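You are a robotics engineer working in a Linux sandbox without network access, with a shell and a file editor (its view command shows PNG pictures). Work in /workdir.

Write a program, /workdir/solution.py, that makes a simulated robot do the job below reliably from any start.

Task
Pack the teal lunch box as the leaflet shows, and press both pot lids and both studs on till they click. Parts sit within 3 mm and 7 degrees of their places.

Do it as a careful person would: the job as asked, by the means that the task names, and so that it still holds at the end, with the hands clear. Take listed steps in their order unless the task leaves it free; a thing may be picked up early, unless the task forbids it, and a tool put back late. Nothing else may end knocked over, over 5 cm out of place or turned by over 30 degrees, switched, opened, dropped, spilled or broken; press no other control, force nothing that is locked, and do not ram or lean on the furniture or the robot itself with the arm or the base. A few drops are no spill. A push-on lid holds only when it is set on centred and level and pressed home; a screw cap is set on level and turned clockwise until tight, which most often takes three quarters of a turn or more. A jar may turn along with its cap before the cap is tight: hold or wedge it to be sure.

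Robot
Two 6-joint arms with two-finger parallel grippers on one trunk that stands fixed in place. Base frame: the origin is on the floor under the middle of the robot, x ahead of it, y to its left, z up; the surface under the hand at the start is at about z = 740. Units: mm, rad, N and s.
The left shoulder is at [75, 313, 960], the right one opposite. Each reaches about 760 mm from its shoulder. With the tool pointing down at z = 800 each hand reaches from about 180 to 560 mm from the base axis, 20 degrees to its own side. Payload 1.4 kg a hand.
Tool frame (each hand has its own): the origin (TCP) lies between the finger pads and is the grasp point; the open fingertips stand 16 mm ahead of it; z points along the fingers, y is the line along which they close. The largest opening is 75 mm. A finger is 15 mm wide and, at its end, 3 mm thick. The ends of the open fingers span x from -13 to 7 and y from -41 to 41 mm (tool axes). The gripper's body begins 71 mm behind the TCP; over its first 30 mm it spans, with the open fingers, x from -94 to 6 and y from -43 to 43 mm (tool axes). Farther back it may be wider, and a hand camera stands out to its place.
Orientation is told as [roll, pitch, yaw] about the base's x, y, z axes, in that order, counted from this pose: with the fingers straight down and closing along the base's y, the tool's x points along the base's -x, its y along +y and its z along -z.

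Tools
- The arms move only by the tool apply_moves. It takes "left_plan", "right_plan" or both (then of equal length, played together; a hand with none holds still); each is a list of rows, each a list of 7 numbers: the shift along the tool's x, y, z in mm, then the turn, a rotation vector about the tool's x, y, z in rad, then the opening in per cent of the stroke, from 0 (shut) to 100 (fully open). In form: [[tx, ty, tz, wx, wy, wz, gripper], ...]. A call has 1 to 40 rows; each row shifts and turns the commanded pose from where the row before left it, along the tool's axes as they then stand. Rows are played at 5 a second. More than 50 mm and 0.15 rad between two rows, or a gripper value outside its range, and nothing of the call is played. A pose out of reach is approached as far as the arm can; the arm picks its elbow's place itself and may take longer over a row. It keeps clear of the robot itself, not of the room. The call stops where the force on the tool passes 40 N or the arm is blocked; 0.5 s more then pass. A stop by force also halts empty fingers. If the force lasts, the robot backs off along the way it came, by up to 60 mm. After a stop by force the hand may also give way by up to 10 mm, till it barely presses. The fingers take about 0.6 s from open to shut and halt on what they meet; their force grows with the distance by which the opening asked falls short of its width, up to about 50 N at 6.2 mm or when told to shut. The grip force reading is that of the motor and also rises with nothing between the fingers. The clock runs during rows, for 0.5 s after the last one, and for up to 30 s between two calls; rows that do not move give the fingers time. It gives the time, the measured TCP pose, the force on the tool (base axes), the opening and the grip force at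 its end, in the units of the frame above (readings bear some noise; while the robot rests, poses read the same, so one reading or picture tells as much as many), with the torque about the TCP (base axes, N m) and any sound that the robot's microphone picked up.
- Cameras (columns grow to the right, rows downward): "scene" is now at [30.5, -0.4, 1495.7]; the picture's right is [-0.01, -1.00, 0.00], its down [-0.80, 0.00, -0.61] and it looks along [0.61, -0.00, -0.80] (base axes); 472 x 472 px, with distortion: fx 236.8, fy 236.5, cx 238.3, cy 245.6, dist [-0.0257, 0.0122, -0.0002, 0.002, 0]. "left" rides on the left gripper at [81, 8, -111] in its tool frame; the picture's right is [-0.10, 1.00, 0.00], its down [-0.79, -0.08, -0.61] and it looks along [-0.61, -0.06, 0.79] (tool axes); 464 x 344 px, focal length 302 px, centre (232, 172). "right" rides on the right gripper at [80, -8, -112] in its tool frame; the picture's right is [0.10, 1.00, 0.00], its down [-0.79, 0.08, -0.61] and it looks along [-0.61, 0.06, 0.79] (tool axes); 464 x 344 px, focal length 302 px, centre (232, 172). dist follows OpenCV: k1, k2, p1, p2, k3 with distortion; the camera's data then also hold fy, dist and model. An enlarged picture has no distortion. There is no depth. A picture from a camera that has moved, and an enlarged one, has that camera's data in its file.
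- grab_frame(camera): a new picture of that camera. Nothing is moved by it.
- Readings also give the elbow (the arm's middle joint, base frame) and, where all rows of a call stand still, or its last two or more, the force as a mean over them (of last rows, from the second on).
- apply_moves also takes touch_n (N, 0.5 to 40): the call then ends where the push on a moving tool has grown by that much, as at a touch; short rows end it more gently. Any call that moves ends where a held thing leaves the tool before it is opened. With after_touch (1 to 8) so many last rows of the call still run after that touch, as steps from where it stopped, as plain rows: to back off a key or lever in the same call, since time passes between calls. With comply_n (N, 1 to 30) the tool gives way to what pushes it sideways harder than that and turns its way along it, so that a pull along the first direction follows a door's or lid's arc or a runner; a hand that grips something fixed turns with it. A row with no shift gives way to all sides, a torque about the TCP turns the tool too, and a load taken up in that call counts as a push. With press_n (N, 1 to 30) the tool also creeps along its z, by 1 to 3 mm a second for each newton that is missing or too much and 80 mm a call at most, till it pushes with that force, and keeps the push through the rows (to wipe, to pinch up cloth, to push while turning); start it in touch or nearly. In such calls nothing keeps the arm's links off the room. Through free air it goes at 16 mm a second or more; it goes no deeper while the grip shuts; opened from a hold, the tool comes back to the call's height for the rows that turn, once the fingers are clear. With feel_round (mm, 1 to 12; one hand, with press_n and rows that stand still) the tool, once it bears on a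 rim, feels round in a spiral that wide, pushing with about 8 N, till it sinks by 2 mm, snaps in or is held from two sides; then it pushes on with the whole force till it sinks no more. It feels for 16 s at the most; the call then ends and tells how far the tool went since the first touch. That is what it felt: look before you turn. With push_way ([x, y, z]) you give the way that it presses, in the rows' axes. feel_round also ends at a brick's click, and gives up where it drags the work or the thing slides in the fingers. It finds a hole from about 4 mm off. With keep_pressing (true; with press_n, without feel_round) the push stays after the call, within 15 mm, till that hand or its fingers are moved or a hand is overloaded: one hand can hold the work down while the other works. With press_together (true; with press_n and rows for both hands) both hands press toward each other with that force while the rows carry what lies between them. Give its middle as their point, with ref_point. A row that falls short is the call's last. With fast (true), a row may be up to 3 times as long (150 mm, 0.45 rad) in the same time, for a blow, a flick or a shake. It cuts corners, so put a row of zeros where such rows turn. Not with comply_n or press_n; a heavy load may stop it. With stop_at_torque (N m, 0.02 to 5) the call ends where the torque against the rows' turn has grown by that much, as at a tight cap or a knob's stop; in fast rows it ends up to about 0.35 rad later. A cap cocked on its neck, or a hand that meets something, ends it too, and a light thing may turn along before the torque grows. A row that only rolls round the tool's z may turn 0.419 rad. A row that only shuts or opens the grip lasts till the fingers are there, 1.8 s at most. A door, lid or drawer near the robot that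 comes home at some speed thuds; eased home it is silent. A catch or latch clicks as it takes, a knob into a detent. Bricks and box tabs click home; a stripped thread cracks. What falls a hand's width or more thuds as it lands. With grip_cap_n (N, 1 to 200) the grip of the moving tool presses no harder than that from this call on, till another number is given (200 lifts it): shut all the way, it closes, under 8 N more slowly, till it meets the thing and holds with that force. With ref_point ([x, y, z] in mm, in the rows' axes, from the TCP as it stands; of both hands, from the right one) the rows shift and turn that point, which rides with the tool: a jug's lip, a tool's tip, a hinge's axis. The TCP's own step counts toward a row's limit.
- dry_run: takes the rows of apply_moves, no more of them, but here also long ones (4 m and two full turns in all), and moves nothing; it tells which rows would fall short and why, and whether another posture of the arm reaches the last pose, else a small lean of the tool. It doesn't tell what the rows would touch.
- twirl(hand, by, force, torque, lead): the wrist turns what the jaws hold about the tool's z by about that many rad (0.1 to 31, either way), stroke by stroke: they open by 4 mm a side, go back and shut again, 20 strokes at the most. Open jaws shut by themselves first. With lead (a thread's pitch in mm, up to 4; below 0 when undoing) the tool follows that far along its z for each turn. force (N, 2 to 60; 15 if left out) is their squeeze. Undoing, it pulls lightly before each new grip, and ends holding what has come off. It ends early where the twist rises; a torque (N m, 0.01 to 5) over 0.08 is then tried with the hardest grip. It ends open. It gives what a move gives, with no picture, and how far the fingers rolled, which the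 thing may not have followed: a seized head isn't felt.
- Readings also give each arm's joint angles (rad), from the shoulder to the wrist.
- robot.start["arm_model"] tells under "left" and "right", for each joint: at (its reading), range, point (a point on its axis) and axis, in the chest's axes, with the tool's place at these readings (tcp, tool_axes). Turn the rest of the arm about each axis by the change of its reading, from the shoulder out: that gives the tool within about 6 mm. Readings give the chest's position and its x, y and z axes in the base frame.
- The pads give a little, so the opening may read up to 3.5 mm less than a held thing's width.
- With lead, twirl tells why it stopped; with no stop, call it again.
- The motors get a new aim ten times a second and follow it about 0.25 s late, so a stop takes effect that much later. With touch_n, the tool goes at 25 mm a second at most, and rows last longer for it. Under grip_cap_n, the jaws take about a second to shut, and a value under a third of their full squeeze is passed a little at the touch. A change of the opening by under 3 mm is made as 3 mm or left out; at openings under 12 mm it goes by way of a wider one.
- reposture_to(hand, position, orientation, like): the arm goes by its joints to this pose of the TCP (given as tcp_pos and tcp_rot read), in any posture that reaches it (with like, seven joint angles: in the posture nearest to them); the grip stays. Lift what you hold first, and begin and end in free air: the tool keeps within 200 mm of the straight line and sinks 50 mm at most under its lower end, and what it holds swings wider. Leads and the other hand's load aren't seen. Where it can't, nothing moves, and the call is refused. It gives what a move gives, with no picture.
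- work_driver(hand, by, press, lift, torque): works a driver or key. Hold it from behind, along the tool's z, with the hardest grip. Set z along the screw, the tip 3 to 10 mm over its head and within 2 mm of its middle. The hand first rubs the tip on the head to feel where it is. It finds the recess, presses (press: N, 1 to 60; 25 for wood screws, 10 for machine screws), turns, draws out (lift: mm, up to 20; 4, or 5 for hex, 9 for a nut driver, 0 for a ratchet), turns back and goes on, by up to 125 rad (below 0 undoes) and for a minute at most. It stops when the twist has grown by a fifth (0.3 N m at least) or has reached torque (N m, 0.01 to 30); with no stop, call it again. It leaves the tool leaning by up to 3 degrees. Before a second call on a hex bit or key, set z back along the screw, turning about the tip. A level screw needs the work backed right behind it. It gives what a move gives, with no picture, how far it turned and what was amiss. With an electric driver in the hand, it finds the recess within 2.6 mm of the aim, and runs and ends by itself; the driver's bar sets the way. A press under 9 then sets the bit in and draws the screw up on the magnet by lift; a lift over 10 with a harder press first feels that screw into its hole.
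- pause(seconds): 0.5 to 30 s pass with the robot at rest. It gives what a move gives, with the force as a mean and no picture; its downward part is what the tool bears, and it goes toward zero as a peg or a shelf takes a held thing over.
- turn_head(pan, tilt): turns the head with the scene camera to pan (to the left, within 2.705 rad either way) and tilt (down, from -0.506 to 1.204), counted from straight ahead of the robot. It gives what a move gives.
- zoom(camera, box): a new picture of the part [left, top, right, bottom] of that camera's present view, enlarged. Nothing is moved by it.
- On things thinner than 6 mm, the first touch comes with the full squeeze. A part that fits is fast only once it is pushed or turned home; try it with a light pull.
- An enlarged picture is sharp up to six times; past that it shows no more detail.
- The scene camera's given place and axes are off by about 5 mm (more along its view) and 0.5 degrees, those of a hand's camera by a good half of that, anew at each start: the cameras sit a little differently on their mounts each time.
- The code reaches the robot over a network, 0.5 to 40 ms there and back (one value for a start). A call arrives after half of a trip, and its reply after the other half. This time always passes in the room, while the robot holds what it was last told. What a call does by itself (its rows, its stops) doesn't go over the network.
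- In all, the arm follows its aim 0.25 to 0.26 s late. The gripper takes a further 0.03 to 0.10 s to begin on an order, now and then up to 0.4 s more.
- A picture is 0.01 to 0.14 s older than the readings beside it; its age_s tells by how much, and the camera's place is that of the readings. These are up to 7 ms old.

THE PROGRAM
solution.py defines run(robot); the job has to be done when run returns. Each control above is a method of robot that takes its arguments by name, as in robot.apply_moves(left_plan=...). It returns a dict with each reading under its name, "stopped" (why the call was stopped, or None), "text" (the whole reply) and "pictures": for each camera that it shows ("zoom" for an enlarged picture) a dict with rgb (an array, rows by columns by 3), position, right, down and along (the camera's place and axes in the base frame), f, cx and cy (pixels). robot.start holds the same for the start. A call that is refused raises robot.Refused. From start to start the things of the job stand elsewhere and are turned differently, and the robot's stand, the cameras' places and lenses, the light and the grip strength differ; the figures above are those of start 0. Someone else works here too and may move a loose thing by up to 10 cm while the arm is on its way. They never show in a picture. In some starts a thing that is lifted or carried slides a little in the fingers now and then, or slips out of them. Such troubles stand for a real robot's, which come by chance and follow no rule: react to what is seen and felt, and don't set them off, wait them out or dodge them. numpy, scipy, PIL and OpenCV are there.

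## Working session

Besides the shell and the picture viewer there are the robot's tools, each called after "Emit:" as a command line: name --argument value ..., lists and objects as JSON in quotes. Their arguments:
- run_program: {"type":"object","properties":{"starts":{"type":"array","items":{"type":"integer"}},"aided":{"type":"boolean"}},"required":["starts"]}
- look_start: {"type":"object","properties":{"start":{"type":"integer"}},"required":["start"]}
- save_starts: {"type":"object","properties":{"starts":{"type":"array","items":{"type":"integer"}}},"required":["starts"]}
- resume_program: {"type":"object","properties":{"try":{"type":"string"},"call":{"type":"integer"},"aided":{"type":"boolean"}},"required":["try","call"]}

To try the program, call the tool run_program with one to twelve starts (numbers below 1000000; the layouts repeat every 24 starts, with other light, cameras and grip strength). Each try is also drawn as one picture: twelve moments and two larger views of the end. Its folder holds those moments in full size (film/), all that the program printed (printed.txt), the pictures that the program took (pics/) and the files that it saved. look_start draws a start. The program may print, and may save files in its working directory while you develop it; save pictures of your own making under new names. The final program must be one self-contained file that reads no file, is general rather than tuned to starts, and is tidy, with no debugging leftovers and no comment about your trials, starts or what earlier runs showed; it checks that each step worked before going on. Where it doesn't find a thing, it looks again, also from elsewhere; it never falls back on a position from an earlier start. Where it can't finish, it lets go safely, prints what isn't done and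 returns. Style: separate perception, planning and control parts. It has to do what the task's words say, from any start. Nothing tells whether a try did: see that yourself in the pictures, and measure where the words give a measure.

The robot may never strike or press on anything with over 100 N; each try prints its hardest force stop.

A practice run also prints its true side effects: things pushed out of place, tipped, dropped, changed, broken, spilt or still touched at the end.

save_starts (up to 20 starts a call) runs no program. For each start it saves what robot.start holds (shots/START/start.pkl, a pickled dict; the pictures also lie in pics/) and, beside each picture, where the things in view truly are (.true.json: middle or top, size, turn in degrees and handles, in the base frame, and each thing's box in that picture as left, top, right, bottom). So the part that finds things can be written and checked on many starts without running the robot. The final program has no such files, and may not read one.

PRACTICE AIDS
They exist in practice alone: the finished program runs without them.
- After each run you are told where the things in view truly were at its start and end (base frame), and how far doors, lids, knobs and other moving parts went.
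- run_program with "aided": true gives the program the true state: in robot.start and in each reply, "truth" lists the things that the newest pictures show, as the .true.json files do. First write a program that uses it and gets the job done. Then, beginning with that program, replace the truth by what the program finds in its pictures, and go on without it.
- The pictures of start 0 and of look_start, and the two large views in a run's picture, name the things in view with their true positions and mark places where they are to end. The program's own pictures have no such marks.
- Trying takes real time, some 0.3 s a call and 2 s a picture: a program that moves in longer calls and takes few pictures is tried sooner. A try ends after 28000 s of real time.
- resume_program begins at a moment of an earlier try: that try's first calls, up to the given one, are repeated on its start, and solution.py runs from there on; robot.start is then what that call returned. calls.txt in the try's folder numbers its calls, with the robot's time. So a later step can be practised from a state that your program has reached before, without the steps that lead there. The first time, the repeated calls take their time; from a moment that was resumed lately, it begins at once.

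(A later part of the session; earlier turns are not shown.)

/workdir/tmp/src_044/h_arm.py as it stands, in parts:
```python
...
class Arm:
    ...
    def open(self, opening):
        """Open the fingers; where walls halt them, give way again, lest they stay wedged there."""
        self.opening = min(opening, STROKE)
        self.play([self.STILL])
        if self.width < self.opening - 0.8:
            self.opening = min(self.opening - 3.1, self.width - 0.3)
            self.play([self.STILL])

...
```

View /workdir/runs/044_start208/film.png

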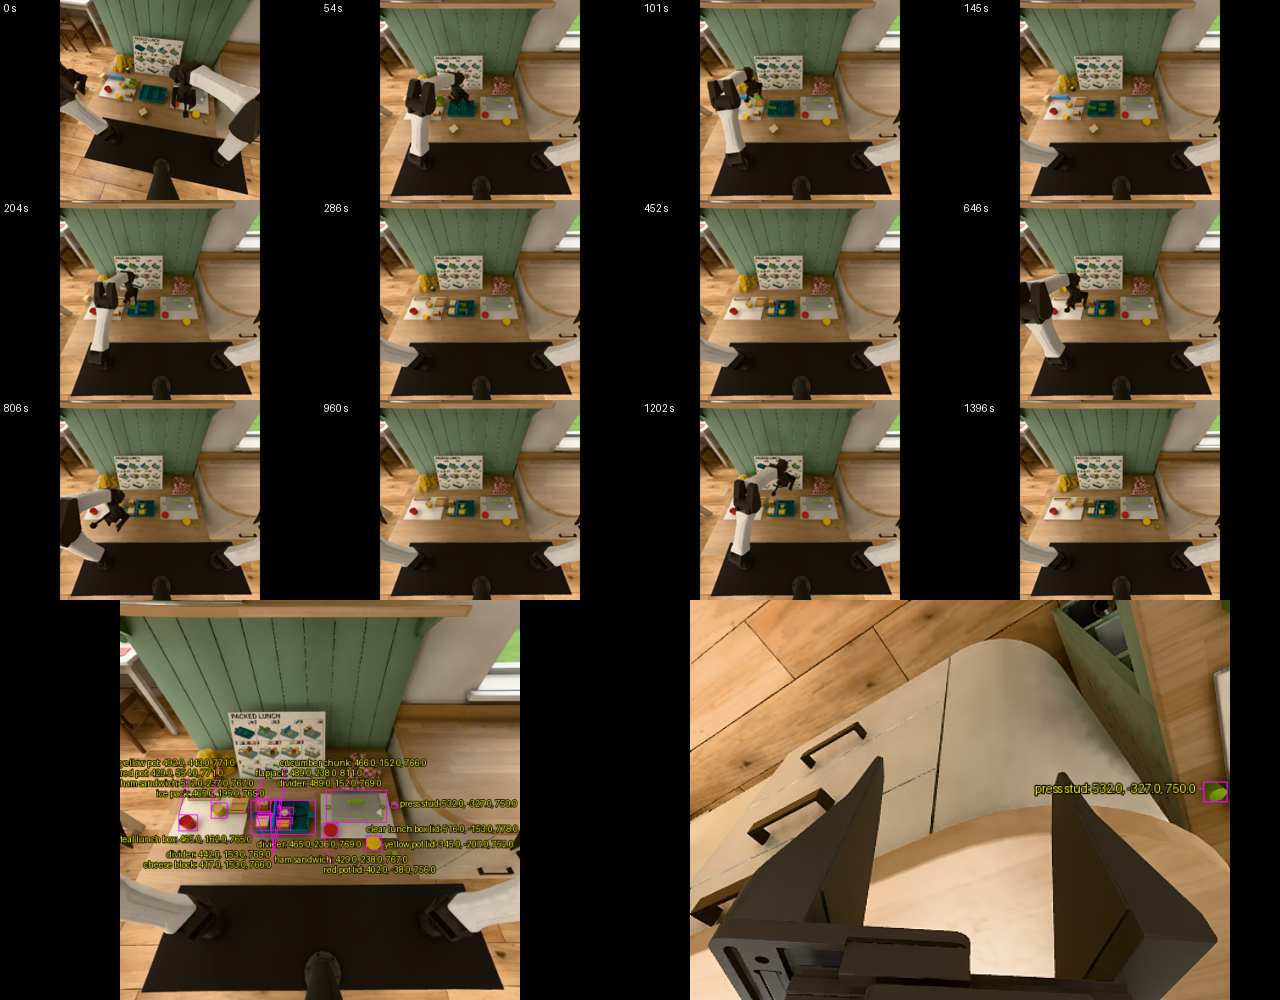

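```bash
cd /workdir; cat src/e_world.py
```

```text
# ----------------------------------------------------------------------------------------------
# Perception: where the things and the cameras are
# ----------------------------------------------------------------------------------------------

def spread_of(shifts, turns):
    """A covariance of nudges from deviations in mm and degrees, each one number or three."""
    return np.diag(np.r_[np.ones(3) * shifts, np.ones(3) * np.radians(turns)] ** 2)


def lever(arm):
    """How a nudge about one point moves a pose that lies at arm from it."""
    A = np.eye(6)
    A[:3, 3:] = np.cross(arm, np.eye(3))
    return A


def slant(T):
    """By how many degrees a pose is off having one of its axes upright."""
    return np.degrees(np.arccos(min(np.abs(T[2, :3]).max(), 1.0)))


def levelled(T):
    """T turned the least so that one of its axes is upright."""
    axis = T[:3, np.abs(T[2, :3]).argmax()]
    return pose(turn_onto(axis * np.sign(axis[2]), EZ) @ T[:3, :3], T[:3, 3])


LYING_FLAT = spread_of((5, 5, 0.05), (0.03, 0.03, 8))  # the box and the boards tell where the table's top is
LET_GO = spread_of((1.5, 1.5, 0.4), (0.6, 0.6, 2.5))
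LYING_LEVEL = spread_of((5, 5, 0.3), (0.3, 0.3, 8))
LYING_ANYHOW = spread_of((5, 5, 3), 10)
LEANING = spread_of((5, 5, 1), (2.5, 2.5, 8))
OFFERED = spread_of(4, 2)
SEATED = spread_of((2, 2, 0.4), (3, 3, 2))
NEARLY_SEATED = spread_of((3, 3, 0.7), 3)
PERCHED = spread_of(6, 12)
JOGGED = spread_of((1, 1, 0.005), (0.003, 0.003, 0.7))  # what may happen to a thing between two looks


class Mount:
    """What is known of the errors in a camera's given place: their mean and their covariance."""

    def __init__(self, spread, state=np.zeros(6)):
        self.state, self.spread = self.untaught = state, spread
        self.given = np.eye(4)

    def forget(self):
        self.state, self.spread = self.untaught

    def camera(self, state):
        return nudged(self.given, state)

    def jacobian(self, state):
        here = self.camera(state)
        return np.array([difference(self.camera(state + 1e-5 * e), here) / 1e-5 for e in np.eye(len(state))]).T


class ArmMount(Mount):
    """How an arm's true pose differs from its readings.

    The state has six numbers each for the joints' zeros, their give under load, the place of the arm's base,
    and a remainder at the tool that changes from place to place.
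    """

    REMAINDER = spread_of(0.8, 0.25)

    def __init__(self, hand, eye):
        zeros, give = np.array([0.02, 0.02, 0.03, 0.06, 0.06, 0.06]), np.array([1e-4, 0.001, 0.003, 0.01, 0.015, 1e-4])
        super().__init__(block_diag(np.diag(zeros ** 2), np.diag(give ** 2), spread_of(10, 0.4), self.REMAINDER),
                         np.r_[0, 0.01, -0.03, 0, 0, 0, 0, 0, 0.008, 0.013, 0.048, np.zeros(13)])
        self.kinematics, self.eye, self.q = Kinematics(hand), eye, np.zeros(6)  # eye: the camera's pose on the tool
        self.eye_spread = spread_of(3.0, 0.3)

    def errors(self, state, q):
        return state[:6] + state[6:12] * self.kinematics.torques(q)

    def frame(self, state):
        return nudged(pose(p=self.kinematics.base), state[12:18]) @ pose(p=-self.kinematics.base)

    def tool(self, q, state=None):
        """The tool's true pose when the joints read q."""
        state = self.state if state is None else state
        return nudged(self.frame(state) @ self.kinematics.chain(q + self.errors(state, q))[0], state[18:])

    def joints(self, T):
        """What the joints read when the tool is truly at T."""
        q = self.kinematics.joints(inverse(self.frame(self.state)) @ nudged(T, -self.state[18:]))
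        return q - self.errors(self.state, q - self.errors(self.state, q))

    def reading(self, T):
        """The pose that the robot reports when the tool is truly at T, or as near to it as the joints allow."""
        return self.kinematics.chain(self.joints(T).clip(Kinematics.LOW + 0.02, Kinematics.HIGH - 0.02))[0]

    def ease(self, poses):
        q = self.kinematics.joints(inverse(self.frame(self.state)) @ poses)
        return np.minimum(self.kinematics.ease(q - self.errors(self.state, HOME)), self.kinematics.ease(q) + 0.4)

    def camera(self, state):
        return self.tool(self.q, state) @ self.eye

    def jacobian(self, state):
        T, points, axes = self.kinematics.chain(self.q + self.errors(state, self.q))
        eye = apply(T, self.eye[:3, 3])
        joints = np.c_[np.cross(axes, eye - points), axes].T
        return np.hstack([joints, joints * self.kinematics.torques(self.q),
                          lever(eye - self.kinematics.base), lever(eye - T[:3, 3])])

    def arrive(self, q):
        """Take a new posture; the farther it is from the last, the less of the remainder holds."""
        distance, angle = gap(self.tool(q), self.tool(self.q))
        kept = np.exp(-(distance / 150) ** 2 - (angle / 30) ** 2 - 0.005)
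        fade = np.r_[np.ones(18), np.full(6, kept)]
        self.q, self.state, self.spread = q, self.state * fade, self.spread * np.outer(fade, fade)
        self.spread[18:, 18:] += (1 - kept ** 2) * self.REMAINDER


@dataclass(eq=False)
class Thing:
    kind: Kind
    pose: np.ndarray = None  # None while its place is not known
    spread: np.ndarray = None  # of its pose; while it is held, of its grip about the pads
    packed: np.ndarray = None  # its pose in the box, once it counts as a part of that
    grip: np.ndarray = None  # its pose in the tool, while it is held
    width: float = 0.0  # between the fingers
    handled: bool = False
    doubtful: bool = False  # found with a poor fit, and not yet borne out by a nearer look
    clicked: bool = False  # heard to snap home
    spot: np.ndarray = None  # on the table, where it was lost
    refuted: tuple = ()  # places where it was believed to be, and was not

    def __str__(self):
        return self.kind.name

    @property
    def rests(self):
        return self.kind.rests if self.kind.topples or self.handled else self.kind.rests[:1]

    @property
    def may_tip(self):
        """Whether it may be carried or put down otherwise than upright."""
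        return self.kind.topples or self.pose[2, 2] < 0.5

    def lose(self, near):
        self.spot, self.pose, self.grip = np.r_[near[:2, 3], TABLE + 15], None, None

    def refute(self):
        self.refuted, self.pose = (*self.refuted, self.pose[:3, 3]), None

    def odds(self, point):
        """A handicap for a place that was refuted, or is far from where the thing got away."""
        strays = 220 if self.kind.sides == ROUND else 120
        distance = np.linalg.norm(point - self.spot) if self.handled and self.spot is not None else 0
        refutals = sum(np.linalg.norm(point - place) < 25 for place in self.refuted)
        return -0.15 * (np.clip(distance / strays - 1, 0, 1) + refutals)


class Guess(NamedTuple):
    pose: np.ndarray
    spread: np.ndarray
    credit: float = 0.0  # how much worse it may fit than a pose that nothing speaks for
    holder: Thing = None  # what it would sit in


class Terrain:
    """The height of convex pieces over the table, on three maps with ever wider margins."""

    MARGINS, CORNER, SHAPE = (0, 3, 8), np.float32([-60, -850]), (1000, 1700)
    TILTS = np.radians([(a, b, 0) for a in range(-30, 31, 3) for b in range(-30, 31, 3)])

    def __init__(self, pieces=()):
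        self.maps = np.full((len(self.MARGINS), *self.SHAPE), TABLE, np.float32)
        for corners in sorted(pieces, key=lambda piece: piece[:, 2].max()):
            hull, top = cv2.convexHull(np.int32((corners[:, :2] - self.CORNER)[:, ::-1] * 8)), corners[:, 2].max()
            for heights, margin in zip(self.maps, self.MARGINS):
                cv2.fillConvexPoly(heights, hull, float(top), shift=3)
                cv2.polylines(heights, [hull], True, float(top), max(2 * margin - 1, 1), shift=3)

    def clearance(self, points, maps=(-1,)):
        """How far each set of points is above each of those maps."""
        rows, columns = (np.clip(np.int32(points[..., k] - self.CORNER[k] + 0.5), 0, self.SHAPE[k] - 1) for k in (0, 1))
        cells = rows * self.SHAPE[1] + columns
        return [(points[..., 2] - self.maps[k].take(cells)).min(axis=-1) for k in maps]

    def leaning(self, kind, T):
        """The pose in which a thing rests if it hangs over an edge there; T as it is, where there is none."""
        turns = Rotation.from_rotvec(self.TILTS).as_matrix() @ T[:3, :3]
        clearance, = self.clearance(np.float32(T[:3, 3] + kind.skin @ turns.transpose(0, 2, 1)), (0,))
        best = (clearance + 9 * np.linalg.norm(self.TILTS, axis=1)).argmax()
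        return pose(turns[best], T[:3, 3] - clearance[best] * EZ)

    def perches(self, kind, T, eye):
        """The poses on the line of sight in which a thing just rests on what is under it, the nearest to T first."""
        points, steps = apply(T, kind.skin), np.arange(-130.0, 110)[:, None] * unit(T[:3, 3] - eye)
        points[:, :2] -= 3 * unit(points[:, :2] - T[:2, 3])  # it may stand close by a wall
        above = self.clearance(np.float32(points + steps[:, None]), (0,))[0] > 0
        return [shift(*step) @ T for step in sorted(steps[1:][above[:-1] & ~above[1:]], key=np.linalg.norm)] or [T]


@dataclass(eq=False)
class Sighting:
    thing: Thing
    fit: Fit
    camera: np.ndarray  # the camera's pose that the fit took for granted


def reconcile(mount, sightings):
    """The mount's state and spread, and the pose and spread of each sighted thing, that agree best."""
    state, stiffness = mount.state, np.linalg.inv(mount.spread)
    priors = [s.thing.spread + JOGGED for s in sightings]
    for last in (False, False, True):
        camera, J = mount.camera(state), mount.jacobian(state)
        normal, slope, terms = stiffness.copy(), stiffness @ (state - mount.state), []
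        for s, prior in zip(sightings, priors):
            seen = camera @ inverse(s.camera) @ s.fit.pose
            ray = seen[:3, 3] - camera[:3, 3]
            slack = prior + spread_of(0.15, 0.15) + np.outer(*[np.r_[0.003 * ray, 0, 0, 0]] * 2)
            gain = np.linalg.inv(np.eye(6) + s.fit.information @ slack)
            B, W = lever(ray) @ J, gain @ s.fit.information
            force = W @ difference(seen, s.thing.pose) + gain @ s.fit.pull
            normal, slope = normal + B.T @ W @ B, slope + B.T @ force
            terms.append((B, W, force, slack))
        spread = np.linalg.inv(normal)
        step = -spread @ slope
        state, places = state + step, []
        for k, (B, W, force, slack) in enumerate(terms):
            prior, force = priors[k], force + W @ B @ step
            carried = prior @ W @ B
            places.append((nudged(sightings[k].thing.pose, prior @ force),
                           prior - prior @ W @ prior + carried @ spread @ carried.T))
            if force @ slack @ force > 30 and not last:  # too far off to be an error of measurement: it has moved
                priors[k] = prior + LYING_FLAT
    return state, spread, places


class World:
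    """All things of the job, and the means to find them in a picture and to follow them."""

    COUNTS = ((BOX, 1), (FOOD_BOARD, 1), (LID_BOARD, 1), (CLEAR_LID, 1), (ICE_PACK, 1), (DIVIDER, 3),
              (RED_POT, 1), (YELLOW_POT, 1), (RED_LID, 1), (YELLOW_LID, 1), (FLAPJACK, 1), (CUCUMBER, 1),
              (SANDWICH, 2), (CHEESE, 1), (STUD, 2))

    def __init__(self):
        self.things = [Thing(kind) for kind, count in self.COUNTS for _ in range(count)]
        self.box, self.boards, self.fixtures = self.things[0], self.things[1:3], self.things[:3]

    def loose(self, kind=None):
        """The things, or those of a kind, that are neither packed nor held."""
        return [thing for thing in self.things
                if thing.packed is None and thing.grip is None and kind in (None, thing.kind)]

    def known(self, but=None):
        return [thing for thing in self.loose() if thing.pose is not None and thing is not but]

    def lost(self):
        return [thing for thing in self.loose() if thing.pose is None]

    def forget(self):
        for thing in self.things:
            thing.pose = None

    def pack(self, thing):
        """From now on the thing is seen and avoided as a part of the box."""
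        thing.packed = inverse(self.box.pose) @ thing.pose
        self.assemble()

    def unpack(self, thing):
        thing.pose, thing.spread, thing.packed = self.box.pose @ thing.packed, LET_GO, None
        self.assemble()

    def assemble(self):
        self.box.kind = BOX.joined([(thing.kind, thing.packed) for thing in self.things if thing.packed is not None])

    def solids(self, but=None):
        return [item for thing in self.known(but) for item in placed_solids(thing.kind, thing.pose)]

    def terrain(self, but=None, more=()):
        return Terrain([*(apply(T, solid.corners) for T, solid, _ in self.solids(but)), *more])

    @property
    def middle(self):
        """The point of the table that lies midway between the boards; till they are seen, one straight ahead."""
        places = [thing.pose[:2, 3] + offset for thing, offset in zip(self.fixtures, ((25, 0), (0, -315), (0, 315)))
                  if thing.pose is not None]
        return np.r_[np.median(places, axis=0) if places else (500, 0), 0]

    def ground(self, point, margin=0.0):
        """The height of the table, the board or the box's floor at a point."""
        for thing, height in ((self.box, FLOOR), *((board, BOARD) for board in self.boards)):
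            if thing.pose is not None:
                if (np.abs(apply(inverse(thing.pose), point)[:2]) < np.array(thing.kind.size[:2]) / 2 + margin).all():
                    return TABLE + height
        return TABLE

    def follow(self, view, mount, things):
        """Refine the things' places and the camera's from a picture. Gives the fit of each thing."""
        sightings, fits, state, spread = [], {}, mount.state, mount.spread
        for thing in things:
            view.pose = mount.camera(state)
            A = lever(thing.pose[:3, 3] - view.eye) @ mount.jacobian(state)
            doubt = thing.spread + 4 * JOGGED + A @ spread @ A.T
            tries = int(np.clip(np.sqrt(np.trace(doubt[:3, :3])) - 3, 2, 40))
            others = self.solids(but=thing)
            fit = best_fit(view, thing.kind, thing.pose, doubt, others, tries)
            if fit.count > 50 and fit.quality < 0.6 and thing not in self.boards:
                pushed = best_fit(view, thing.kind, thing.pose, doubt + LYING_FLAT, others, 6)
                if pushed.sound and pushed.support > fit.support + 0.12 * fit.count:
                    fit, thing.spread = pushed, thing.spread + LYING_FLAT
            fits[thing] = fit
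            if fit.sound:
                sightings.append(Sighting(thing, fit, view.pose))
                state, spread, places = reconcile(mount, sightings)
        if sightings:
            mount.state, mount.spread = state, spread
            for sighting, place in zip(sightings, places):
                sighting.thing.pose, sighting.thing.spread = place
        view.pose = mount.camera(state)
        return fits

    def on_table(self, points, margin=0.0):
        half = 680 if self.box.pose is None else 600
        return (np.abs(points[..., 0] - 440) < 310 + margin) & (np.abs(points[..., 1] - self.middle[1]) < half + margin)

    def overlaps(self, kind, T, but=()):
        """Whether a thing in that pose would be well inside another."""
        middle = kind.corners.mean(axis=0)
        core = apply(T, middle + np.vstack([share * (kind.corners - middle) for share in (0, 0.4, 0.75)]))
        return any(solid.distance(apply(inverse(other.pose), core)).min() < -1.0
                   for other in self.known() if other not in but for solid, _ in other.kind.solids)

    def free_seats(self, thing):
        """Guesses for a thing in the places that are made for it."""
        found = [Guess(board.pose @ seat, SEATED, 0.25, board) for board in self.boards if board.pose is not None
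                 for kind, seat in board.kind.seats if kind is thing.kind]
        packed = [other.packed for other in self.things if other.packed is not None and other.kind is thing.kind]
        for seat in LEAFLET if self.box.pose is not None else ():
            if seat.kind is thing.kind and all(gap(T, seat.place)[0] > 15 for T in packed):
                T = self.box.pose @ seat.place
                fell_there = thing.spot is not None and np.linalg.norm((T[:3, 3] - thing.spot)[:2]) < 50
                found.append(Guess(T, NEARLY_SEATED, 0.05 if fell_there and seat.base is None else -0.1, self.box))
        return found


class Search:
    """Looks all over one picture for lost things."""

    TUMBLES = [pose(R) for R in Rotation.random(200, random_state=0).as_matrix()]

    def __init__(self, world, view, doubt=np.zeros((6, 6)), hints=()):
        self.world, self.view, self.doubt, self.hints = world, view, doubt, list(hints)
        size = view.rgb.shape[1::-1]
        spots = view.at_level(np.mgrid[3:size[0]:6, 3:size[1]:6].T, TABLE + 15)
        hidden = (first_met(view, view.screens, spots.reshape(-1, 3))[1] < 1).reshape(spots.shape[:2])
        self.region, self.hidden = (cv2.resize(np.float32(mask), size) > 0.5
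                                    for mask in (world.on_table(spots, 40), hidden))
        self.rgb = cv2.GaussianBlur(view.rgb, (0, 0), 0.7)

    def find(self, things):
        """Give places to those of the things that are lost and show, beginning with what others lie on."""
        self.settle([thing for thing in things if thing in self.world.fixtures])
        self.settle([thing for thing in things if thing not in self.world.fixtures])

    def settle(self, things):
        """Place the clearest things first."""
        plain = {}
        for needed, tries in ((0.8, 0), (0.58, 4), (0.5, 4)):
            offers, further = {}, {}
            while lost := {thing.kind: thing for thing in reversed(things) if thing.pose is None}:
                for kind, thing in lost.items():
                    if kind not in plain:
                        plain[kind] = self.hints + self.world.free_seats(thing) + self.plain_guesses(thing)
                        plain[kind] += self.lid_guesses() if thing is self.world.box else []
                    if kind not in further:
                        thorough = needed < (0.55 if thing.spot is None else 0.8)
                        further[kind] = self.further_guesses(thing) if thorough else []
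                    if kind not in offers:
                        offers[kind] = self.seek(thing, plain[kind] + further[kind], tries)
                thing = lost[max(offers, key=lambda kind: offers[kind][0])]
                if offers[thing.kind][0] < needed:
                    break
                score, thing.pose, thing.spread = offers[thing.kind]
                thing.doubtful = score < 0.75
                if thing.kind.topples or thing.spot is not None:
                    thing.pose = right_way_round(self.view, thing.kind, thing.pose, self.world.solids(but=thing))
                offers = {kind: offer for kind, offer in offers.items()
                          if gap(offer[1], thing.pose)[0] > kind.radius + thing.kind.radius}

    def matches(self, thing, colours):
        """The best matches of a resting thing with the blobs of those colours, as (score, pose, patch)."""
        world, hidden, fixed = self.world, self.hidden, thing in self.world.fixtures
        for other in world.things:
            T = other.pose
            if other.packed is not None:
                T = None if world.box.pose is None else world.box.pose @ other.packed
            if T is not None and other.grip is None and (fixed or other not in world.fixtures):
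                hidden = hidden | (silhouette(self.view, other.kind, T, hidden.shape) > 0)
        evidence = np.float32(np.where(hidden, 0.4, self.region * self.view.likeness(self.rgb, colours)))
        patches = [Patch(self.view, thing.kind, evidence, *blob) for blob in blobs_of(self.view, thing.kind, evidence)]
        ground = world.ground if not fixed and thing.packed is None else lambda _: TABLE + RIM * (not fixed)
        found = [(score, T, patch) for patch in patches
                 for score, T in patch.resting(thing.rests, ground) if world.on_table(T[:3, 3])]
        return sorted(found, key=lambda match: -match[0])[:4 + 6 * len(world.loose(thing.kind))]

    def plain_guesses(self, thing):
        """Guesses for the thing lying level, or with one side on the edge of a board."""
        found, world = [], self.world
        boards = Terrain(apply(board.pose, LID_BOARD.corners) for board in world.boards if board.pose is not None)
        for _, T, _ in self.matches(thing, thing.kind.colours):
            credit = 0.15 if thing in world.fixtures else thing.kind.odds(T)  # what lies on them hides some edges
            low, high = (world.ground(T[:3, 3], way * thing.kind.radius) for way in (-1, 1))
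            if thing in world.fixtures or low == high:
                found.append(Guess(T, LYING_LEVEL, credit))
                continue
            ray = T[:3, 3] - self.view.eye
            below, midway, above = (shift(*ray * (thing.kind.standing(T, level) - T)[2, 3] / ray[2]) @ T
                                    for level in (low, (low + high) / 2, high))
            leaning = boards.leaning(thing.kind, midway)
            found += [Guess(above, LYING_LEVEL, credit)] if world.ground(above[:3, 3], 4) == high else []
            found += [Guess(below, LYING_LEVEL, credit)] if world.ground(below[:3, 3]) == low else []
            found += [Guess(leaning, LEANING, credit - 0.03)] if slant(leaning) > 2 else []
        return found

    def lid_guesses(self):
        """Guesses for the box from its lid, once that dims its colour."""
        return [Guess(T @ turned @ inverse(lid.packed), LYING_LEVEL, 0.15)
                for lid in self.world.things if lid.kind is CLEAR_LID and lid.packed is not None
                for _, T, _ in self.matches(lid, lid.kind.colours) if T[2, 2] > 0.5 for turned in lid.kind.symmetries]

    def further_guesses(self, thing):
        """Guesses by the colour of the thing's main piece alone, and for it lying anyhow on other things."""
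        matches = self.matches(thing, thing.kind.outlines[0][1])
        found = [Guess(T, LYING_LEVEL, thing.kind.odds(T)) for _, T, _ in matches]
        if thing.kind.topples or thing.handled:
            matches = sorted(matches + self.matches(thing, thing.kind.colours), key=lambda match: -match[0])
            patches, terrain = list(dict.fromkeys(patch for *_, patch in matches))[:4], self.world.terrain()
            tumbled = [match for patch in patches for match in patch.best(self.TUMBLES, self.world.ground, 3)]
            for _, T, *_ in matches[:5] + sorted(tumbled, key=lambda match: -match[0])[:6]:
                found += [Guess(perch, PERCHED, min(thing.kind.odds(T), -0.1) - 0.04)
                          for perch in terrain.perches(thing.kind, T, self.view.eye)[:3]]
        return found

    def seek(self, thing, guesses, tries):
        """The best that comes of the guesses, as its score, pose and spread."""
        world, kind, best = self.world, thing.kind, (0.0, np.eye(4), None)
        others, terrain = world.solids(), None if thing in world.fixtures else world.terrain()
        doubt = self.doubt + spread_of((1.5 * tries, 1.5 * tries, 0), 0)

        def fitted(T, spread):
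            """The fit from a guess, and its spread. A thing's apparent size tells little of its distance."""
            fit = best_fit(self.view, kind, T, spread + doubt, others, tries)
            if fit.quality > 0.3:
                spread_after = np.linalg.inv(np.linalg.inv(spread) + 0.05 * fit.information)
                if spread is PERCHED or spread is LYING_ANYHOW:
                    ray = np.r_[0.012 * (fit.pose[:3, 3] - self.view.eye), 0, 0, 0]
                    step = difference(terrain.perches(kind, fit.pose, self.view.eye)[0], fit.pose)
                    fit.pose = nudged(fit.pose, step * (ray @ ray) / (ray @ ray + 9 + 0.1 * step @ step))
                    spread_after += np.outer(ray, ray)
                return fit, spread_after
            return fit, spread

        for guess, spread, credit, holder in guesses:
            near = [holder] if terrain else world.things[len(world.fixtures):]  # what it may well enclose or lie in
            if world.overlaps(kind, guess, near + world.boards):
                continue
            fit, after = fitted(guess, spread)
            score = fit.quality + credit * (fit.quality > 0.45 or fit.sound)
            if terrain and spread is LYING_LEVEL and (0.15 if tries else 0.45) < fit.quality < 0.7:
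                askew, askew_after = fitted(guess, LYING_ANYHOW)
                if askew.quality - 0.2 > max(fit.quality, score):
                    fit, after, spread = askew, askew_after, LYING_ANYHOW
                    score = fit.quality + min(credit, 0) - 0.04 - 0.005 * slant(fit.pose)
            if kind is FOOD_BOARD:  # its bare outline also fits the other board
                score -= max(fit_outline(self.view, LID_BOARD, fit.pose, JOGGED, others).quality - fit.quality, 0)
            if kind is STUD and fit.sound:  # its outline is much the same from all sides
                score += 0.3 * marked(self.view, kind, fit.pose, others)
            if not thing.handled:  # it leans on a board's edge at the most
                score -= 0.012 * max(slant(fit.pose) - 24, 0)
            score += thing.odds(fit.pose[:3, 3])
            but = near + world.boards * (spread is not LYING_LEVEL)
            if score > max(best[0], 0.3) and not world.overlaps(kind, fit.pose, but):
                best = score, fit.pose, after
            if best[0] > 0.92 and terrain:
                break
        return best


def table_tint(rgb):
    """The colour of the table in a picture that shows much of it, or None."""
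    pixels = np.float32(rgb[::4, ::4])
    hue, saturation, value = cv2.split(cv2.cvtColor(pixels / 255, cv2.COLOR_RGB2HSV))
    wooden = (hue > 15) & (hue < 46) & (saturation > 0.27) & (saturation < 0.68) & (value > 0.3)
    return np.median(pixels[wooden], axis=0) if wooden.mean() > 0.08 else None


def given_pose(picture):
    R = Rotation.from_matrix(np.array([picture["right"], picture["down"], picture["along"]]).T).as_matrix()
    return pose(R, picture["position"])


def stitch(tiles):
    """One picture from enlarged parts of a camera's view."""
    focal = tiles[0]["f"]
    low = np.min([-np.array([t["cx"], t["cy"]]) / t["f"] for t in tiles], axis=0) * focal
    high = np.max([(t["rgb"].shape[1::-1] - np.array([t["cx"], t["cy"]])) / t["f"] for t in tiles], axis=0) * focal
    size = tuple(np.int32(high - low))
    total = np.zeros((size[1], size[0], 4), np.float32)
    for tile in tiles:
        scale, (rows, columns) = focal / tile["f"], tile["rgb"].shape[:2]
        weight = np.outer(*(np.minimum(np.arange(n), np.arange(n)[::-1]).clip(0.01, 30) for n in (rows, columns)))
        layer = np.float32(np.dstack([tile["rgb"], np.ones((rows, columns))]) * weight[..., None])
        M = np.c_[np.eye(2) * scale, (0.5 - np.array([tile["cx"], tile["cy"]])) * scale - low - 0.5]
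        total += cv2.warpAffine(layer, M, size)
    return {**tiles[0], "rgb": total[..., :3] / (total[..., 3:] + 1e-9), "cx": -low[0], "cy": -low[1]}
```

```bash
cd /workdir; cat src/i_job.py
```

```text
# ----------------------------------------------------------------------------------------------
# Control: the job, step by step
# ----------------------------------------------------------------------------------------------

class Job:
    ATTEMPTS = 12  # for any one step
    ASIDES = np.array([(0, 0, 0), (0.7, 0.9, 0), (-0.7, -0.9, 0), (-0.9, 0.6, 0.6), (0.9, -0.6, -0.6),
                       (0, 1.8, 0), (0, -1.8, 0)])  # mm along a load's x and y, and degrees about the upright

    def __init__(self, robot):
        self.robot, self.world = robot, World()
        self.arms = {hand: Arm(robot, hand) for hand in HANDS}
        self.eyes = Eyes(robot, self.world)
        self.planner = Planner(self.world, {hand: arm.mount for hand, arm in self.arms.items()})
        self.done = {}  # seat: the thing that is in it
        self.leeway = dict.fromkeys(LEAFLET, 1.8)  # mm, for a part that nothing guides; it grows with each try
        self.bias = np.zeros(3)  # mm, from where such parts are believed to be let go to where they are then seen

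    def do(self):
        """Tells whether all seats were filled; either way the hands end empty and clear."""
        finished = (self.persist(self.prepare) and all(self.persist(self.fill, seat) for seat in CONTENTS)
                    and self.persist(self.review) and all(self.persist(self.fill, seat) for seat in LEAFLET))
        self.persist(self.retire)
        return finished

    def persist(self, step, *arguments):
        """Repeat a step till it tells that it has worked."""
        troubled = False
        for _ in range(self.ATTEMPTS):
            try:
                if troubled:
                    self.recover()
                troubled = False
                if step(*arguments):
                    return True
            except Exception as trouble:  # whatever went wrong, the hands must still be got clear
                print(f"Trying again: {trouble}")
                troubled = True
        return False

    def recover(self):
        """Get both hands clear of all things, and empty unless they are seen to hold their load; then look anew."""
        for arm in self.arms.values():
            if arm.load is None and not arm.opening:
                arm.open(arm.width + 10)
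            self.rise(arm)
            if arm.load is not None and (arm.dropped or arm.width < min(3.0, arm.load.width - 4)):
                arm.load.lose(arm.pose)
                arm.load = None
            if arm.load is not None and arm.load not in self.eyes.look(arm):
                self.put_aside(arm)
        self.survey()

    def retire(self):
        for arm in self.arms.values():
            if arm.load is not None:
                self.put_aside(arm)
        self.clear()
        return True

    # Getting about

    def travel(self, arm, goal):
        """Bring the hand above a pose, clear of all things."""
        if arm.load is None:
            arm.opening = STROKE
        arm.move(*self.planner.route(arm.hand, arm.pose, goal, arm.load), rest=1)

    def rise(self, arm):
        arm.move(self.planner.route(arm.hand, arm.pose, arm.pose, arm.load)[0], stride=18)

    def clear(self, but=None):
        for arm in self.arms.values():
            if arm is not but and gap(arm.pose, arm.park)[0] > 60:
                self.travel(arm, arm.park)

    def use(self, hand):
        self.clear(but=self.arms[hand])
        return self.arms[hand]

    def use_nearer(self, point):
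        return self.use("left" if point[1] > 0 else "right")

    # Looking

    def prepare(self):
        """Find the things, and learn the arms' errors from the box. Tells whether that stood still meanwhile."""
        box = self.world.box
        self.world.forget()
        for arm in self.arms.values():
            arm.mount.forget()
        self.eyes.face_table()
        self.survey()
        before = box.pose
        if before is None or not all(self.calibrate(self.use(hand)) for hand in reversed(HANDS)):
            return False
        self.survey()
        if box.pose is None or np.any(np.array(gap(box.pose, before)) > (6.0, 3.0)):
            return False
        for roll in (0.8, -0.8, 0.0):
            self.scout(self.world.things)
            if all([self.confirm(thing, roll) for thing in self.world.known() if thing not in self.world.fixtures]):
                break
            self.survey()
        return True

    def calibrate(self, arm):
        """Tells whether the hand has seen the box from several sides."""
        views = (self.regard(arm, self.world.box.pose[:3, 3], 250, roll, gauge=True) for roll in (0.0, 1.2, -1.2))
        return sum(self.world.box in seen for seen in views) >= 2

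    def survey(self):
        self.clear()
        self.eyes.survey()
        for thing in self.world.loose(ICE_PACK):
            if thing.pose is not None and self.world.ground(thing.pose[:3, 3]) == TABLE + FLOOR:
                self.check(self.use_nearer(thing.pose[:3, 3]), thing, thing.pose)

    def regard(self, arm, point, distance, roll=0.0, across=(0, 0, 0), gauge=False):
        """Look at a point with a hand's camera. Gives the known things that are seen."""
        viewpoint = self.planner.viewpoint(arm.hand, point, distance, roll, across)
        if viewpoint is None:
            return set()
        self.travel(arm, viewpoint)
        return self.eyes.look(arm, gauge)

    def confirm(self, thing, roll):
        """Look closely at a thing, if its place is in doubt. Tells whether that place stands."""
        point = thing.pose[:3, 3]
        if thing.doubtful:
            self.regard(self.use_nearer(point), point, 260, roll)
        fit = self.eyes.fits.get(thing)
        if not (thing.doubtful and fit and fit.count > 25 and fit.quality < FAINT):
            return True
        thing.refute()
        Search(self.world, self.eyes.last).find([thing])
        self.eyes.missed.discard(thing)
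        return False

    def scout(self, things):
        """Search the table with the hands' cameras while any of the things is lost."""
        spots = [thing.spot for thing in things if thing.pose is None and thing.spot is not None]
        for point in spots + self.planner.lookouts():
            if any(thing.pose is None for thing in things):
                self.regard(self.use_nearer(point), point, 280)
                Search(self.world, self.eyes.last).find(self.world.lost())

    def find(self, thing, hints):
        """Look for a thing that the last picture did not bear out: in that picture, then from elsewhere."""
        thing.lose(hints[0].pose)
        Search(self.world, self.eyes.last, hints=hints).find([thing])
        if thing.pose is None:
            self.regard(self.use_nearer(thing.spot), thing.spot, 260)
            Search(self.world, self.eyes.last, hints=hints).find([thing])
        if thing.pose is not None:
            self.eyes.missed.discard(thing)

    def check(self, arm, thing, left_at):
        """See whether a thing that was left in some pose has come to rest as is believed, or else how it lies."""
        resting = thing.pose
        if thing.kind is ICE_PACK:  # end on, as the head sees it, a raised end does not show
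            seen = thing in self.regard(arm, resting[:3, 3], 230, across=resting[:3, 0])
        else:
            self.clear()
            seen = thing in self.eyes.inspect(thing)
        if not (thing.clicked or seen and (thing.kind.soft or self.eyes.fits[thing].quality > 0.68)):
            self.find(thing, [Guess(resting, LYING_LEVEL, 0.15), Guess(left_at, LYING_ANYHOW, 0.05)])

    def review(self):
        """Look at the loose food once more, and count it as not yet packed till it is found to sit right."""
        for seat in [seat for seat in self.done if not seat.entry]:
            self.world.unpack(self.done.pop(seat))
            self.allow(seat)
        self.clear()
        self.eyes.inspect(self.world.box)
        for thing in [thing for thing, fit in self.eyes.fits.items() if thing.kind.soft and fit.quality < FAINT]:
            self.find(thing, [Guess(thing.pose, LYING_LEVEL, 0.15)])
        return True

    def watch(self, arm, *things):
        """Look, and make sure that the load and those things are seen, and that nothing has gone from its place."""
        seen = self.eyes.look(arm)
        self.eyes.missed |= set(things) - seen - self.eyes.unclear
        if arm.load not in seen:
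            raise Trouble(f"the {arm.load} is not seen in the fingers")
        if self.eyes.missed:
            raise Trouble(f"the {next(iter(self.eyes.missed))} is not where it was")

    # Filling a seat

    def goal(self, seat):
        if self.world.box.pose is None:
            raise Trouble("the lunch box is not found")
        return self.world.box.pose @ (seat.pose if seat.base is None else self.done[seat.base].packed @ seat.pose)

    def offset(self, T, seat):
        """How far a pose lies to the side of a seat."""
        return (T[:3, 3] - self.goal(seat)[:3, 3]) * (1, 1, 0)

    def fill(self, seat):
        """Bring a part one leg nearer to a seat. Tells whether one is in it."""
        if not self.filled(seat):
            self.carry(seat)
        return self.filled(seat)

    def filled(self, seat):
        for thing in self.world.loose(seat.kind):
            if seat not in self.done and (thing.clicked if seat.snap else self.sits(thing, seat)):
                thing.pose = thing.pose if self.sits(thing, seat) else self.goal(seat)
                self.world.pack(thing)
                self.done[seat], self.eyes.unclear, self.planner.failures = thing, set(), []
        return seat in self.done

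    def sits(self, thing, seat):
        if thing.pose is None:
            return False
        distance, angle = gap(thing.pose, thing.kind.likest(self.goal(seat), thing.pose))
        return distance < (3.0 if seat.entry else self.leeway[seat]) and angle < 5.0

    def allow(self, seat):
        self.leeway[seat] = min(self.leeway[seat] + 0.2, 2.8)

    def carry(self, seat):
        arm, direct = next((arm for arm in self.arms.values() if arm.load is not None), None), True
        if arm is None:
            thing, leg = self.choose(seat)
            if (leg is None or (leg.swing and self.planner.failures)) and self.tow(thing):
                return
            if leg is None:
                self.allow(seat)
                self.confirm(thing, 0.8)
                raise Trouble(f"the {thing} cannot be taken where it lies")
            arm, direct = self.use(leg.hand), leg.direct and not (seat.snap and abs(leg.skew) > 8)
            if not self.take(arm, thing, leg):
                return
        turned = self.planner.put_down(arm.hand, arm.load, self.goal(seat)) if direct else None
        if turned is None or not self.put_in(arm, seat, turned):
            spot, handover = self.planner.change_of_grip(arm.hand, arm.load, self.goal(seat))
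            if handover is None:
                self.set_down(arm, spot)
            else:
                self.hand_over(arm, handover)

    def choose(self, seat):
        """The part that is best taken for a seat, and how."""
        free = self.world.loose(seat.kind)
        free = [thing for thing in free if thing.handled] or free  # one that has fallen may lie in the way
        if self.eyes.missed or any(thing.pose is None for thing in free):
            self.survey()
        if all(thing.pose is None for thing in free):
            self.scout(free[:1])
        legs = [(thing, self.planner.first_leg(thing, self.goal(seat))) for thing in free if thing.pose is not None]
        if not legs:
            for thing in free:
                thing.refuted = ()
            raise Trouble(f"no {seat} is found")
        return min(legs, key=lambda item: np.inf if item[1] is None else item[1].cost)

    def tow(self, thing):
        """Draw a flat thing nearer, with the shut fingers on its top. Tells whether there was a way to."""
        for looked in (False, True):
            hand, poses = self.planner.towing(thing)
            if len(poses) < 3:
                return False
            self.travel(arm := self.use(hand), poses[0])
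            if not looked:
                self.eyes.look(arm)
        arm.open(0.0)
        arm.settle(raised(poses[0], 10), 2.0)
        arm.move([raised(poses[0], -6)], stride=4, free=False)
        arm.move(raised(poses, -6), stride=8, free=False)
        arm.move([raised(poses[-1], 40)], stride=12)
        self.rise(arm)
        thing.handled = True
        thing.lose(poses[-1])
        self.survey()
        self.planner.failures = []
        return True

    def take(self, arm, thing, leg):
        """Pick a thing up; but not if, from near by, it lies otherwise than was planned for."""
        planned = thing.pose
        self.travel(arm, leg.tool(planned))
        if thing not in self.eyes.look(arm) | self.eyes.unclear:
            self.planner.failures.append(leg.tool(planned))
            spot, fit = thing.spot, self.eyes.fits.get(thing)
            self.find(thing, [Guess(planned, LYING_LEVEL, 0.15)])
            if thing.pose is None and fit and fit.quality >= FAINT:
                thing.pose, thing.spot = planned, spot
            if thing.pose is None or gap(thing.pose, planned)[0] > 30:
                thing.refuted, thing.spot = (*thing.refuted, planned[:3, 3]), thing.spot if spot is None else spot
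            elif max(gap(thing.pose, thing.kind.likest(planned, thing.pose))) < 6:
                self.eyes.unclear.add(thing)
            return False
        if self.eyes.missed or max(gap(thing.pose, planned)) > 10 or self.eyes.reconsider(thing):
            return False
        target = leg.tool(thing.pose)
        arm.opening = self.planner.opening(target, leg.width + leg.spare, thing, least=6)
        self.planner.failures.append(target)  # till it has worked
        thing.handled = True
        arm.settle(within_reach(arm.mount, raised(target, arm.height(target) - 8)), 2.0)
        self.seize(arm, thing, leg)
        up = (arm.pose @ thing.grip @ inverse(thing.pose))[:3, 2]
        arm.move([shift(*12 * up) @ arm.pose], stride=6)
        self.rise(arm)
        self.planner.failures.pop()
        self.watch(arm)
        return True

    def seize(self, arm, thing, leg):
        """From just short of a thing, bring the fingers about it and shut them."""
        target = leg.tool(thing.pose)
        top = apply(thing.pose, thing.kind.corners)[:, 2].max() - self.world.ground(thing.pose[:3, 3])
        arm.move([target], stride=12 if top > 25 else 5)  # about a low thing the tips come close to the ground
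        arm.settle(target, 1.5)
        if top < 6:
            arm.move([raised(target, -5)], stride=3, free=False)  # a plate lies so low that the tips must touch down
        lag = nudged(np.eye(4), difference(inverse(target) @ arm.pose, np.eye(4)) * (1, 0, 1, 0, 1, 0))
        arm.shut(thing.kind.squeeze)
        swing = leg.swing * np.clip((arm.width + 1.5 - leg.width) / (leg.spare + 1e-6), 0, 1)  # as much as is left
        grip = inverse(askew(thing.pose @ leg.grasp, 0, swing) @ lag) @ thing.pose
        if leg.skew:
            arm.move([tipped(thing, arm.pose, grip)], stride=4, free=False)
        if not leg.width - (15 if thing.kind.soft else 5.5) < arm.width < leg.width + 3 + leg.spare:
            if thing.doubtful:
                thing.refute()
            raise Trouble(f"the fingers did not close on the {thing}")
        aslant = thing.kind is DIVIDER or slant(thing.pose) > 2 or leg.spare > 0
        thing.grip, thing.spread, thing.width, arm.load = grip, HELD + TURNED * aslant, leg.width, thing
        thing.refuted, thing.doubtful = (), False

    def hand_over(self, giver, leg):
        """Pass the load to the other hand, in the air."""
        thing, taker = giver.load, self.arms[leg.hand]
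        self.travel(giver, leg.offer)
        self.watch(giver)
        grip, taken_from = thing.grip, thing.pose
        self.travel(taker, giver.pose @ grip @ leg.grasp @ shift(0, 0, -BACK_OFF))
        thing.pose, thing.spread, thing.grip = giver.pose @ grip, OFFERED, None
        try:
            for distance in (55, 25):
                taker.settle(thing.pose @ leg.grasp @ shift(0, 0, -distance), 2.0)
                if thing not in self.eyes.look(taker, partner=giver):
                    raise Trouble(f"the {thing} is not seen by the hand that is to take it")
            taker.open(leg.width + PASSING + 2)
            self.seize(taker, thing, leg)
        finally:
            keeper, other = (giver, taker) if taker.load is None else (taker, giver)
            if keeper is giver:
                thing.grip, thing.spread = grip, HELD + TURNED
                self.planner.failed_handovers += 1
            thing.pose, other.load = taken_from, None
            other.open(max(other.opening, other.width + PASSING))
            other.move([other.pose @ shift(0, 0, -BACK_OFF)], stride=12)
        self.clear(but=taker)
        self.watch(taker)

    def put_aside(self, arm):
        self.set_down(arm, self.planner.change_of_grip(arm.hand, arm.load, arm.load.pose)[0])

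    def set_down(self, arm, spot):
        """Put the load on a free spot of the table; with none that suits it, as it comes."""
        spot = None if spot is None else self.planner.put_down(arm.hand, arm.load, spot)
        spot = self.planner.anyhow(arm.load) if spot is None else spot
        self.travel(arm, spot @ inverse(arm.load.grip))
        self.eyes.look(arm)
        target = spot @ inverse(arm.load.grip)
        arm.settle(raised(target, 8), 2.0)
        arm.move([raised(target, 0.5)], stride=4, free=False)
        self.let_go(arm, spot[2, 3])

    def put_in(self, arm, seat, turned):
        """Bring the load into its seat and let it go. Tells whether it went in."""
        thing, above = arm.load, seat.entry + 5 if seat.entry else 36

        def target(height=0.0):
            aim = self.goal(seat) if seat.entry else shift(*-self.bias) @ self.goal(seat)
            return raised(thing.kind.likest(aim, turned) @ inverse(thing.grip), height)

        self.travel(arm, turned @ inverse(thing.grip))
        self.watch(arm, self.world.box)
        arm.settle(target(arm.height(target()) - 6), 2.0)
        for scatter in (1.0, 1.5, 2.0):
            arm.move([target(above)], stride=12)
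            self.watch(arm)
            arm.settle(target(above), 1.5)
            if self.insert(arm, target, seat, scatter) if seat.entry else self.place(arm, target):
                thing.clicked = seat.snap > 0 and arm.press(target())
                self.allow(seat)
                believed = self.offset(arm.pose @ thing.grip, seat)
                self.let_go(arm, self.goal(seat)[2, 3])
                if not seat.entry and thing.pose is not None:
                    error = self.offset(thing.pose, seat) - believed
                    self.bias += 0.4 * (error - self.bias) * (np.linalg.norm(error) < 4.5)
                return True
            thing.spread = HELD + TURNED
        self.planner.failures.append(target())
        self.rise(arm)
        return False

    def insert(self, arm, target, seat, scatter):
        """Lower a close-fitting load till it bears; where it lands on an edge, look and try a little aside."""
        thing, entry = arm.load, seat.entry - seat.snap

        def aside(x, y, yaw):
            middle = target(seat.snap) @ thing.grip
            return nudged(middle, np.r_[middle[:3, :2] @ (x, y), 0, 0, np.radians(yaw)]) @ inverse(thing.grip)

        for count, offset in enumerate(self.ASIDES * (scatter, scatter, 1)):
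            level = arm.height(target(seat.snap))
            if level < entry - 9:  # jammed part way in
                break
            if count:
                arm.hop(raised(aside(*offset), level + 4))
                thing.spread = thing.spread + TURNED
                self.watch(arm)
                if arm.miss(raised(aside(*offset), level), 0.0) > 1.1:
                    arm.hop(raised(aside(*offset), level + 4))
            if arm.lower(aside(*offset), level, entry):
                return thing.kind is not DIVIDER or self.in_groove(arm, target)
        return False

    def in_groove(self, arm, target):
        """Tells whether a held divider is in its groove, as it also goes down beside that."""
        arm.load.spread = arm.load.spread + TURNED
        self.eyes.look(arm)
        return arm.miss(target(), 0.0) < 3.0

    def place(self, arm, target):
        """Lower a load with room about it to its target, by sight. Tells whether it is down."""
        arm.move([target(1.5)], stride=8, free=False)
        if arm.height(target()) > 6.5:
            return False
        for tolerance in (0.8, 0.9, 1.0, 1.2, 1.5):
            self.eyes.look(arm, grip=False)
            if arm.miss(target(1.5), 0.2) < tolerance:
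                break
            arm.hop(target(1.5), free=arm.height(target()) > 1.0)
        return True

    def let_go(self, arm, level):
        """Open the fingers, rise, and see how the thing lies; its origin should be at that level."""
        thing = arm.load
        left_at = arm.pose @ thing.grip
        resting = raised(levelled(left_at), level - left_at[2, 3])
        thing.pose, thing.spread, thing.grip, arm.load = resting, LET_GO, None, None
        arm.open(self.planner.opening(arm.pose, thing.width, thing, least=4))
        self.rise(arm)
        self.check(arm, thing, left_at)


def run(robot):
    job = Job(robot)
    if not job.do():
        print("Not done:", ", ".join(str(seat) for seat in LEAFLET if seat not in job.done))
```

```bash
cd /workdir; python3 - <<'E'
from PIL import Image, ImageDraw
import glob
ims=[]
for n in (200,201,202,203,204,205,206,207,209):
    fs=sorted(glob.glob(f'runs/044_start{n}/film/*.png'))
    im=Image.open(fs[-1]); print(n,fs[-1],im.size)
    ps=sorted(glob.glob(f'runs/044_start{n}/pics/*.png')); print(len(ps),ps[-4:])
E
ls runs/044_start208/pics | wc -l; ls runs/044_start208/pics | tail -5; grep -n "left the tool" runs/044_start208/calls.txt | head; tail -3 runs/044_start208/calls.txt
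```

```text
200 runs/044_start200/film/11_699s.png (640, 400)
164 ['runs/044_start200/pics/552_left.png', 'runs/044_start200/pics/557_left.png', 'runs/044_start200/pics/571_zoom.png', 'runs/044_start200/pics/572_zoom.png']
201 runs/044_start201/film/11_767s.png (640, 400)
166 ['runs/044_start201/pics/646_zoom.png', 'runs/044_start201/pics/649_right.png', 'runs/044_start201/pics/652_right.png', 'runs/044_start201/pics/665_zoom.png']
202 runs/044_start202/film/11_614s.png (640, 400)
128 ['runs/044_start202/pics/527_right.png', 'runs/044_start202/pics/529_right.png', 'runs/044_start202/pics/532_right.png', 'runs/044_start202/pics/547_zoom.png']
203 runs/044_start203/film/11_726s.png (640, 400)
151 ['runs/044_start203/pics/572_right.png', 'runs/044_start203/pics/574_right.png', 'runs/044_start203/pics/577_right.png', 'runs/044_start203/pics/590_zoom.png']
204 runs/044_start204/film/11_800s.png (640, 400)
178 ['runs/044_start204/pics/669_right.png', 'runs/044_start204/pics/671_right.png', 'runs/044_start204/pics/674_right.png', 'runs/044_start204/pics/688_zoom.png']
205 runs/044_start205/film/11_799s.png (640, 400)
178 ['runs/044_start205/pics/635_right.png', 'runs/044_start205/pics/637_right.png', 'runs/044_start205/pics/640_right.png', 'runs/044_start205/pics/652_zoom.png']
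206 runs/044_start206/film/11_684s.png (640, 400)
146 ['runs/044_start206/pics/554_right.png', 'runs/044_start206/pics/556_right.png', 'runs/044_start206/pics/559_right.png', 'runs/044_start206/pics/573_zoom.png']
207 runs/044_start207/film/11_635s.png (640, 400)
133 ['runs/044_start207/pics/505_right.png', 'runs/044_start207/pics/507_right.png', 'runs/044_start207/pics/512_right.png', 'runs/044_start207/pics/525_zoom.png']
209 runs/044_start209/film/11_720s.png (640, 400)
143 ['runs/044_start209/pics/537_right.png', 'runs/044_start209/pics/540_right.png', 'runs/044_start209/pics/543_right.png', 'runs/044_start209/pics/556_zoom.png']
622
706_left.png
708_left.json
708_left.png
710_left.json
710_left.png
651 1393.0 s apply_moves
652 1393.0 s grab_frame
653 1396.4 s apply_moves
```

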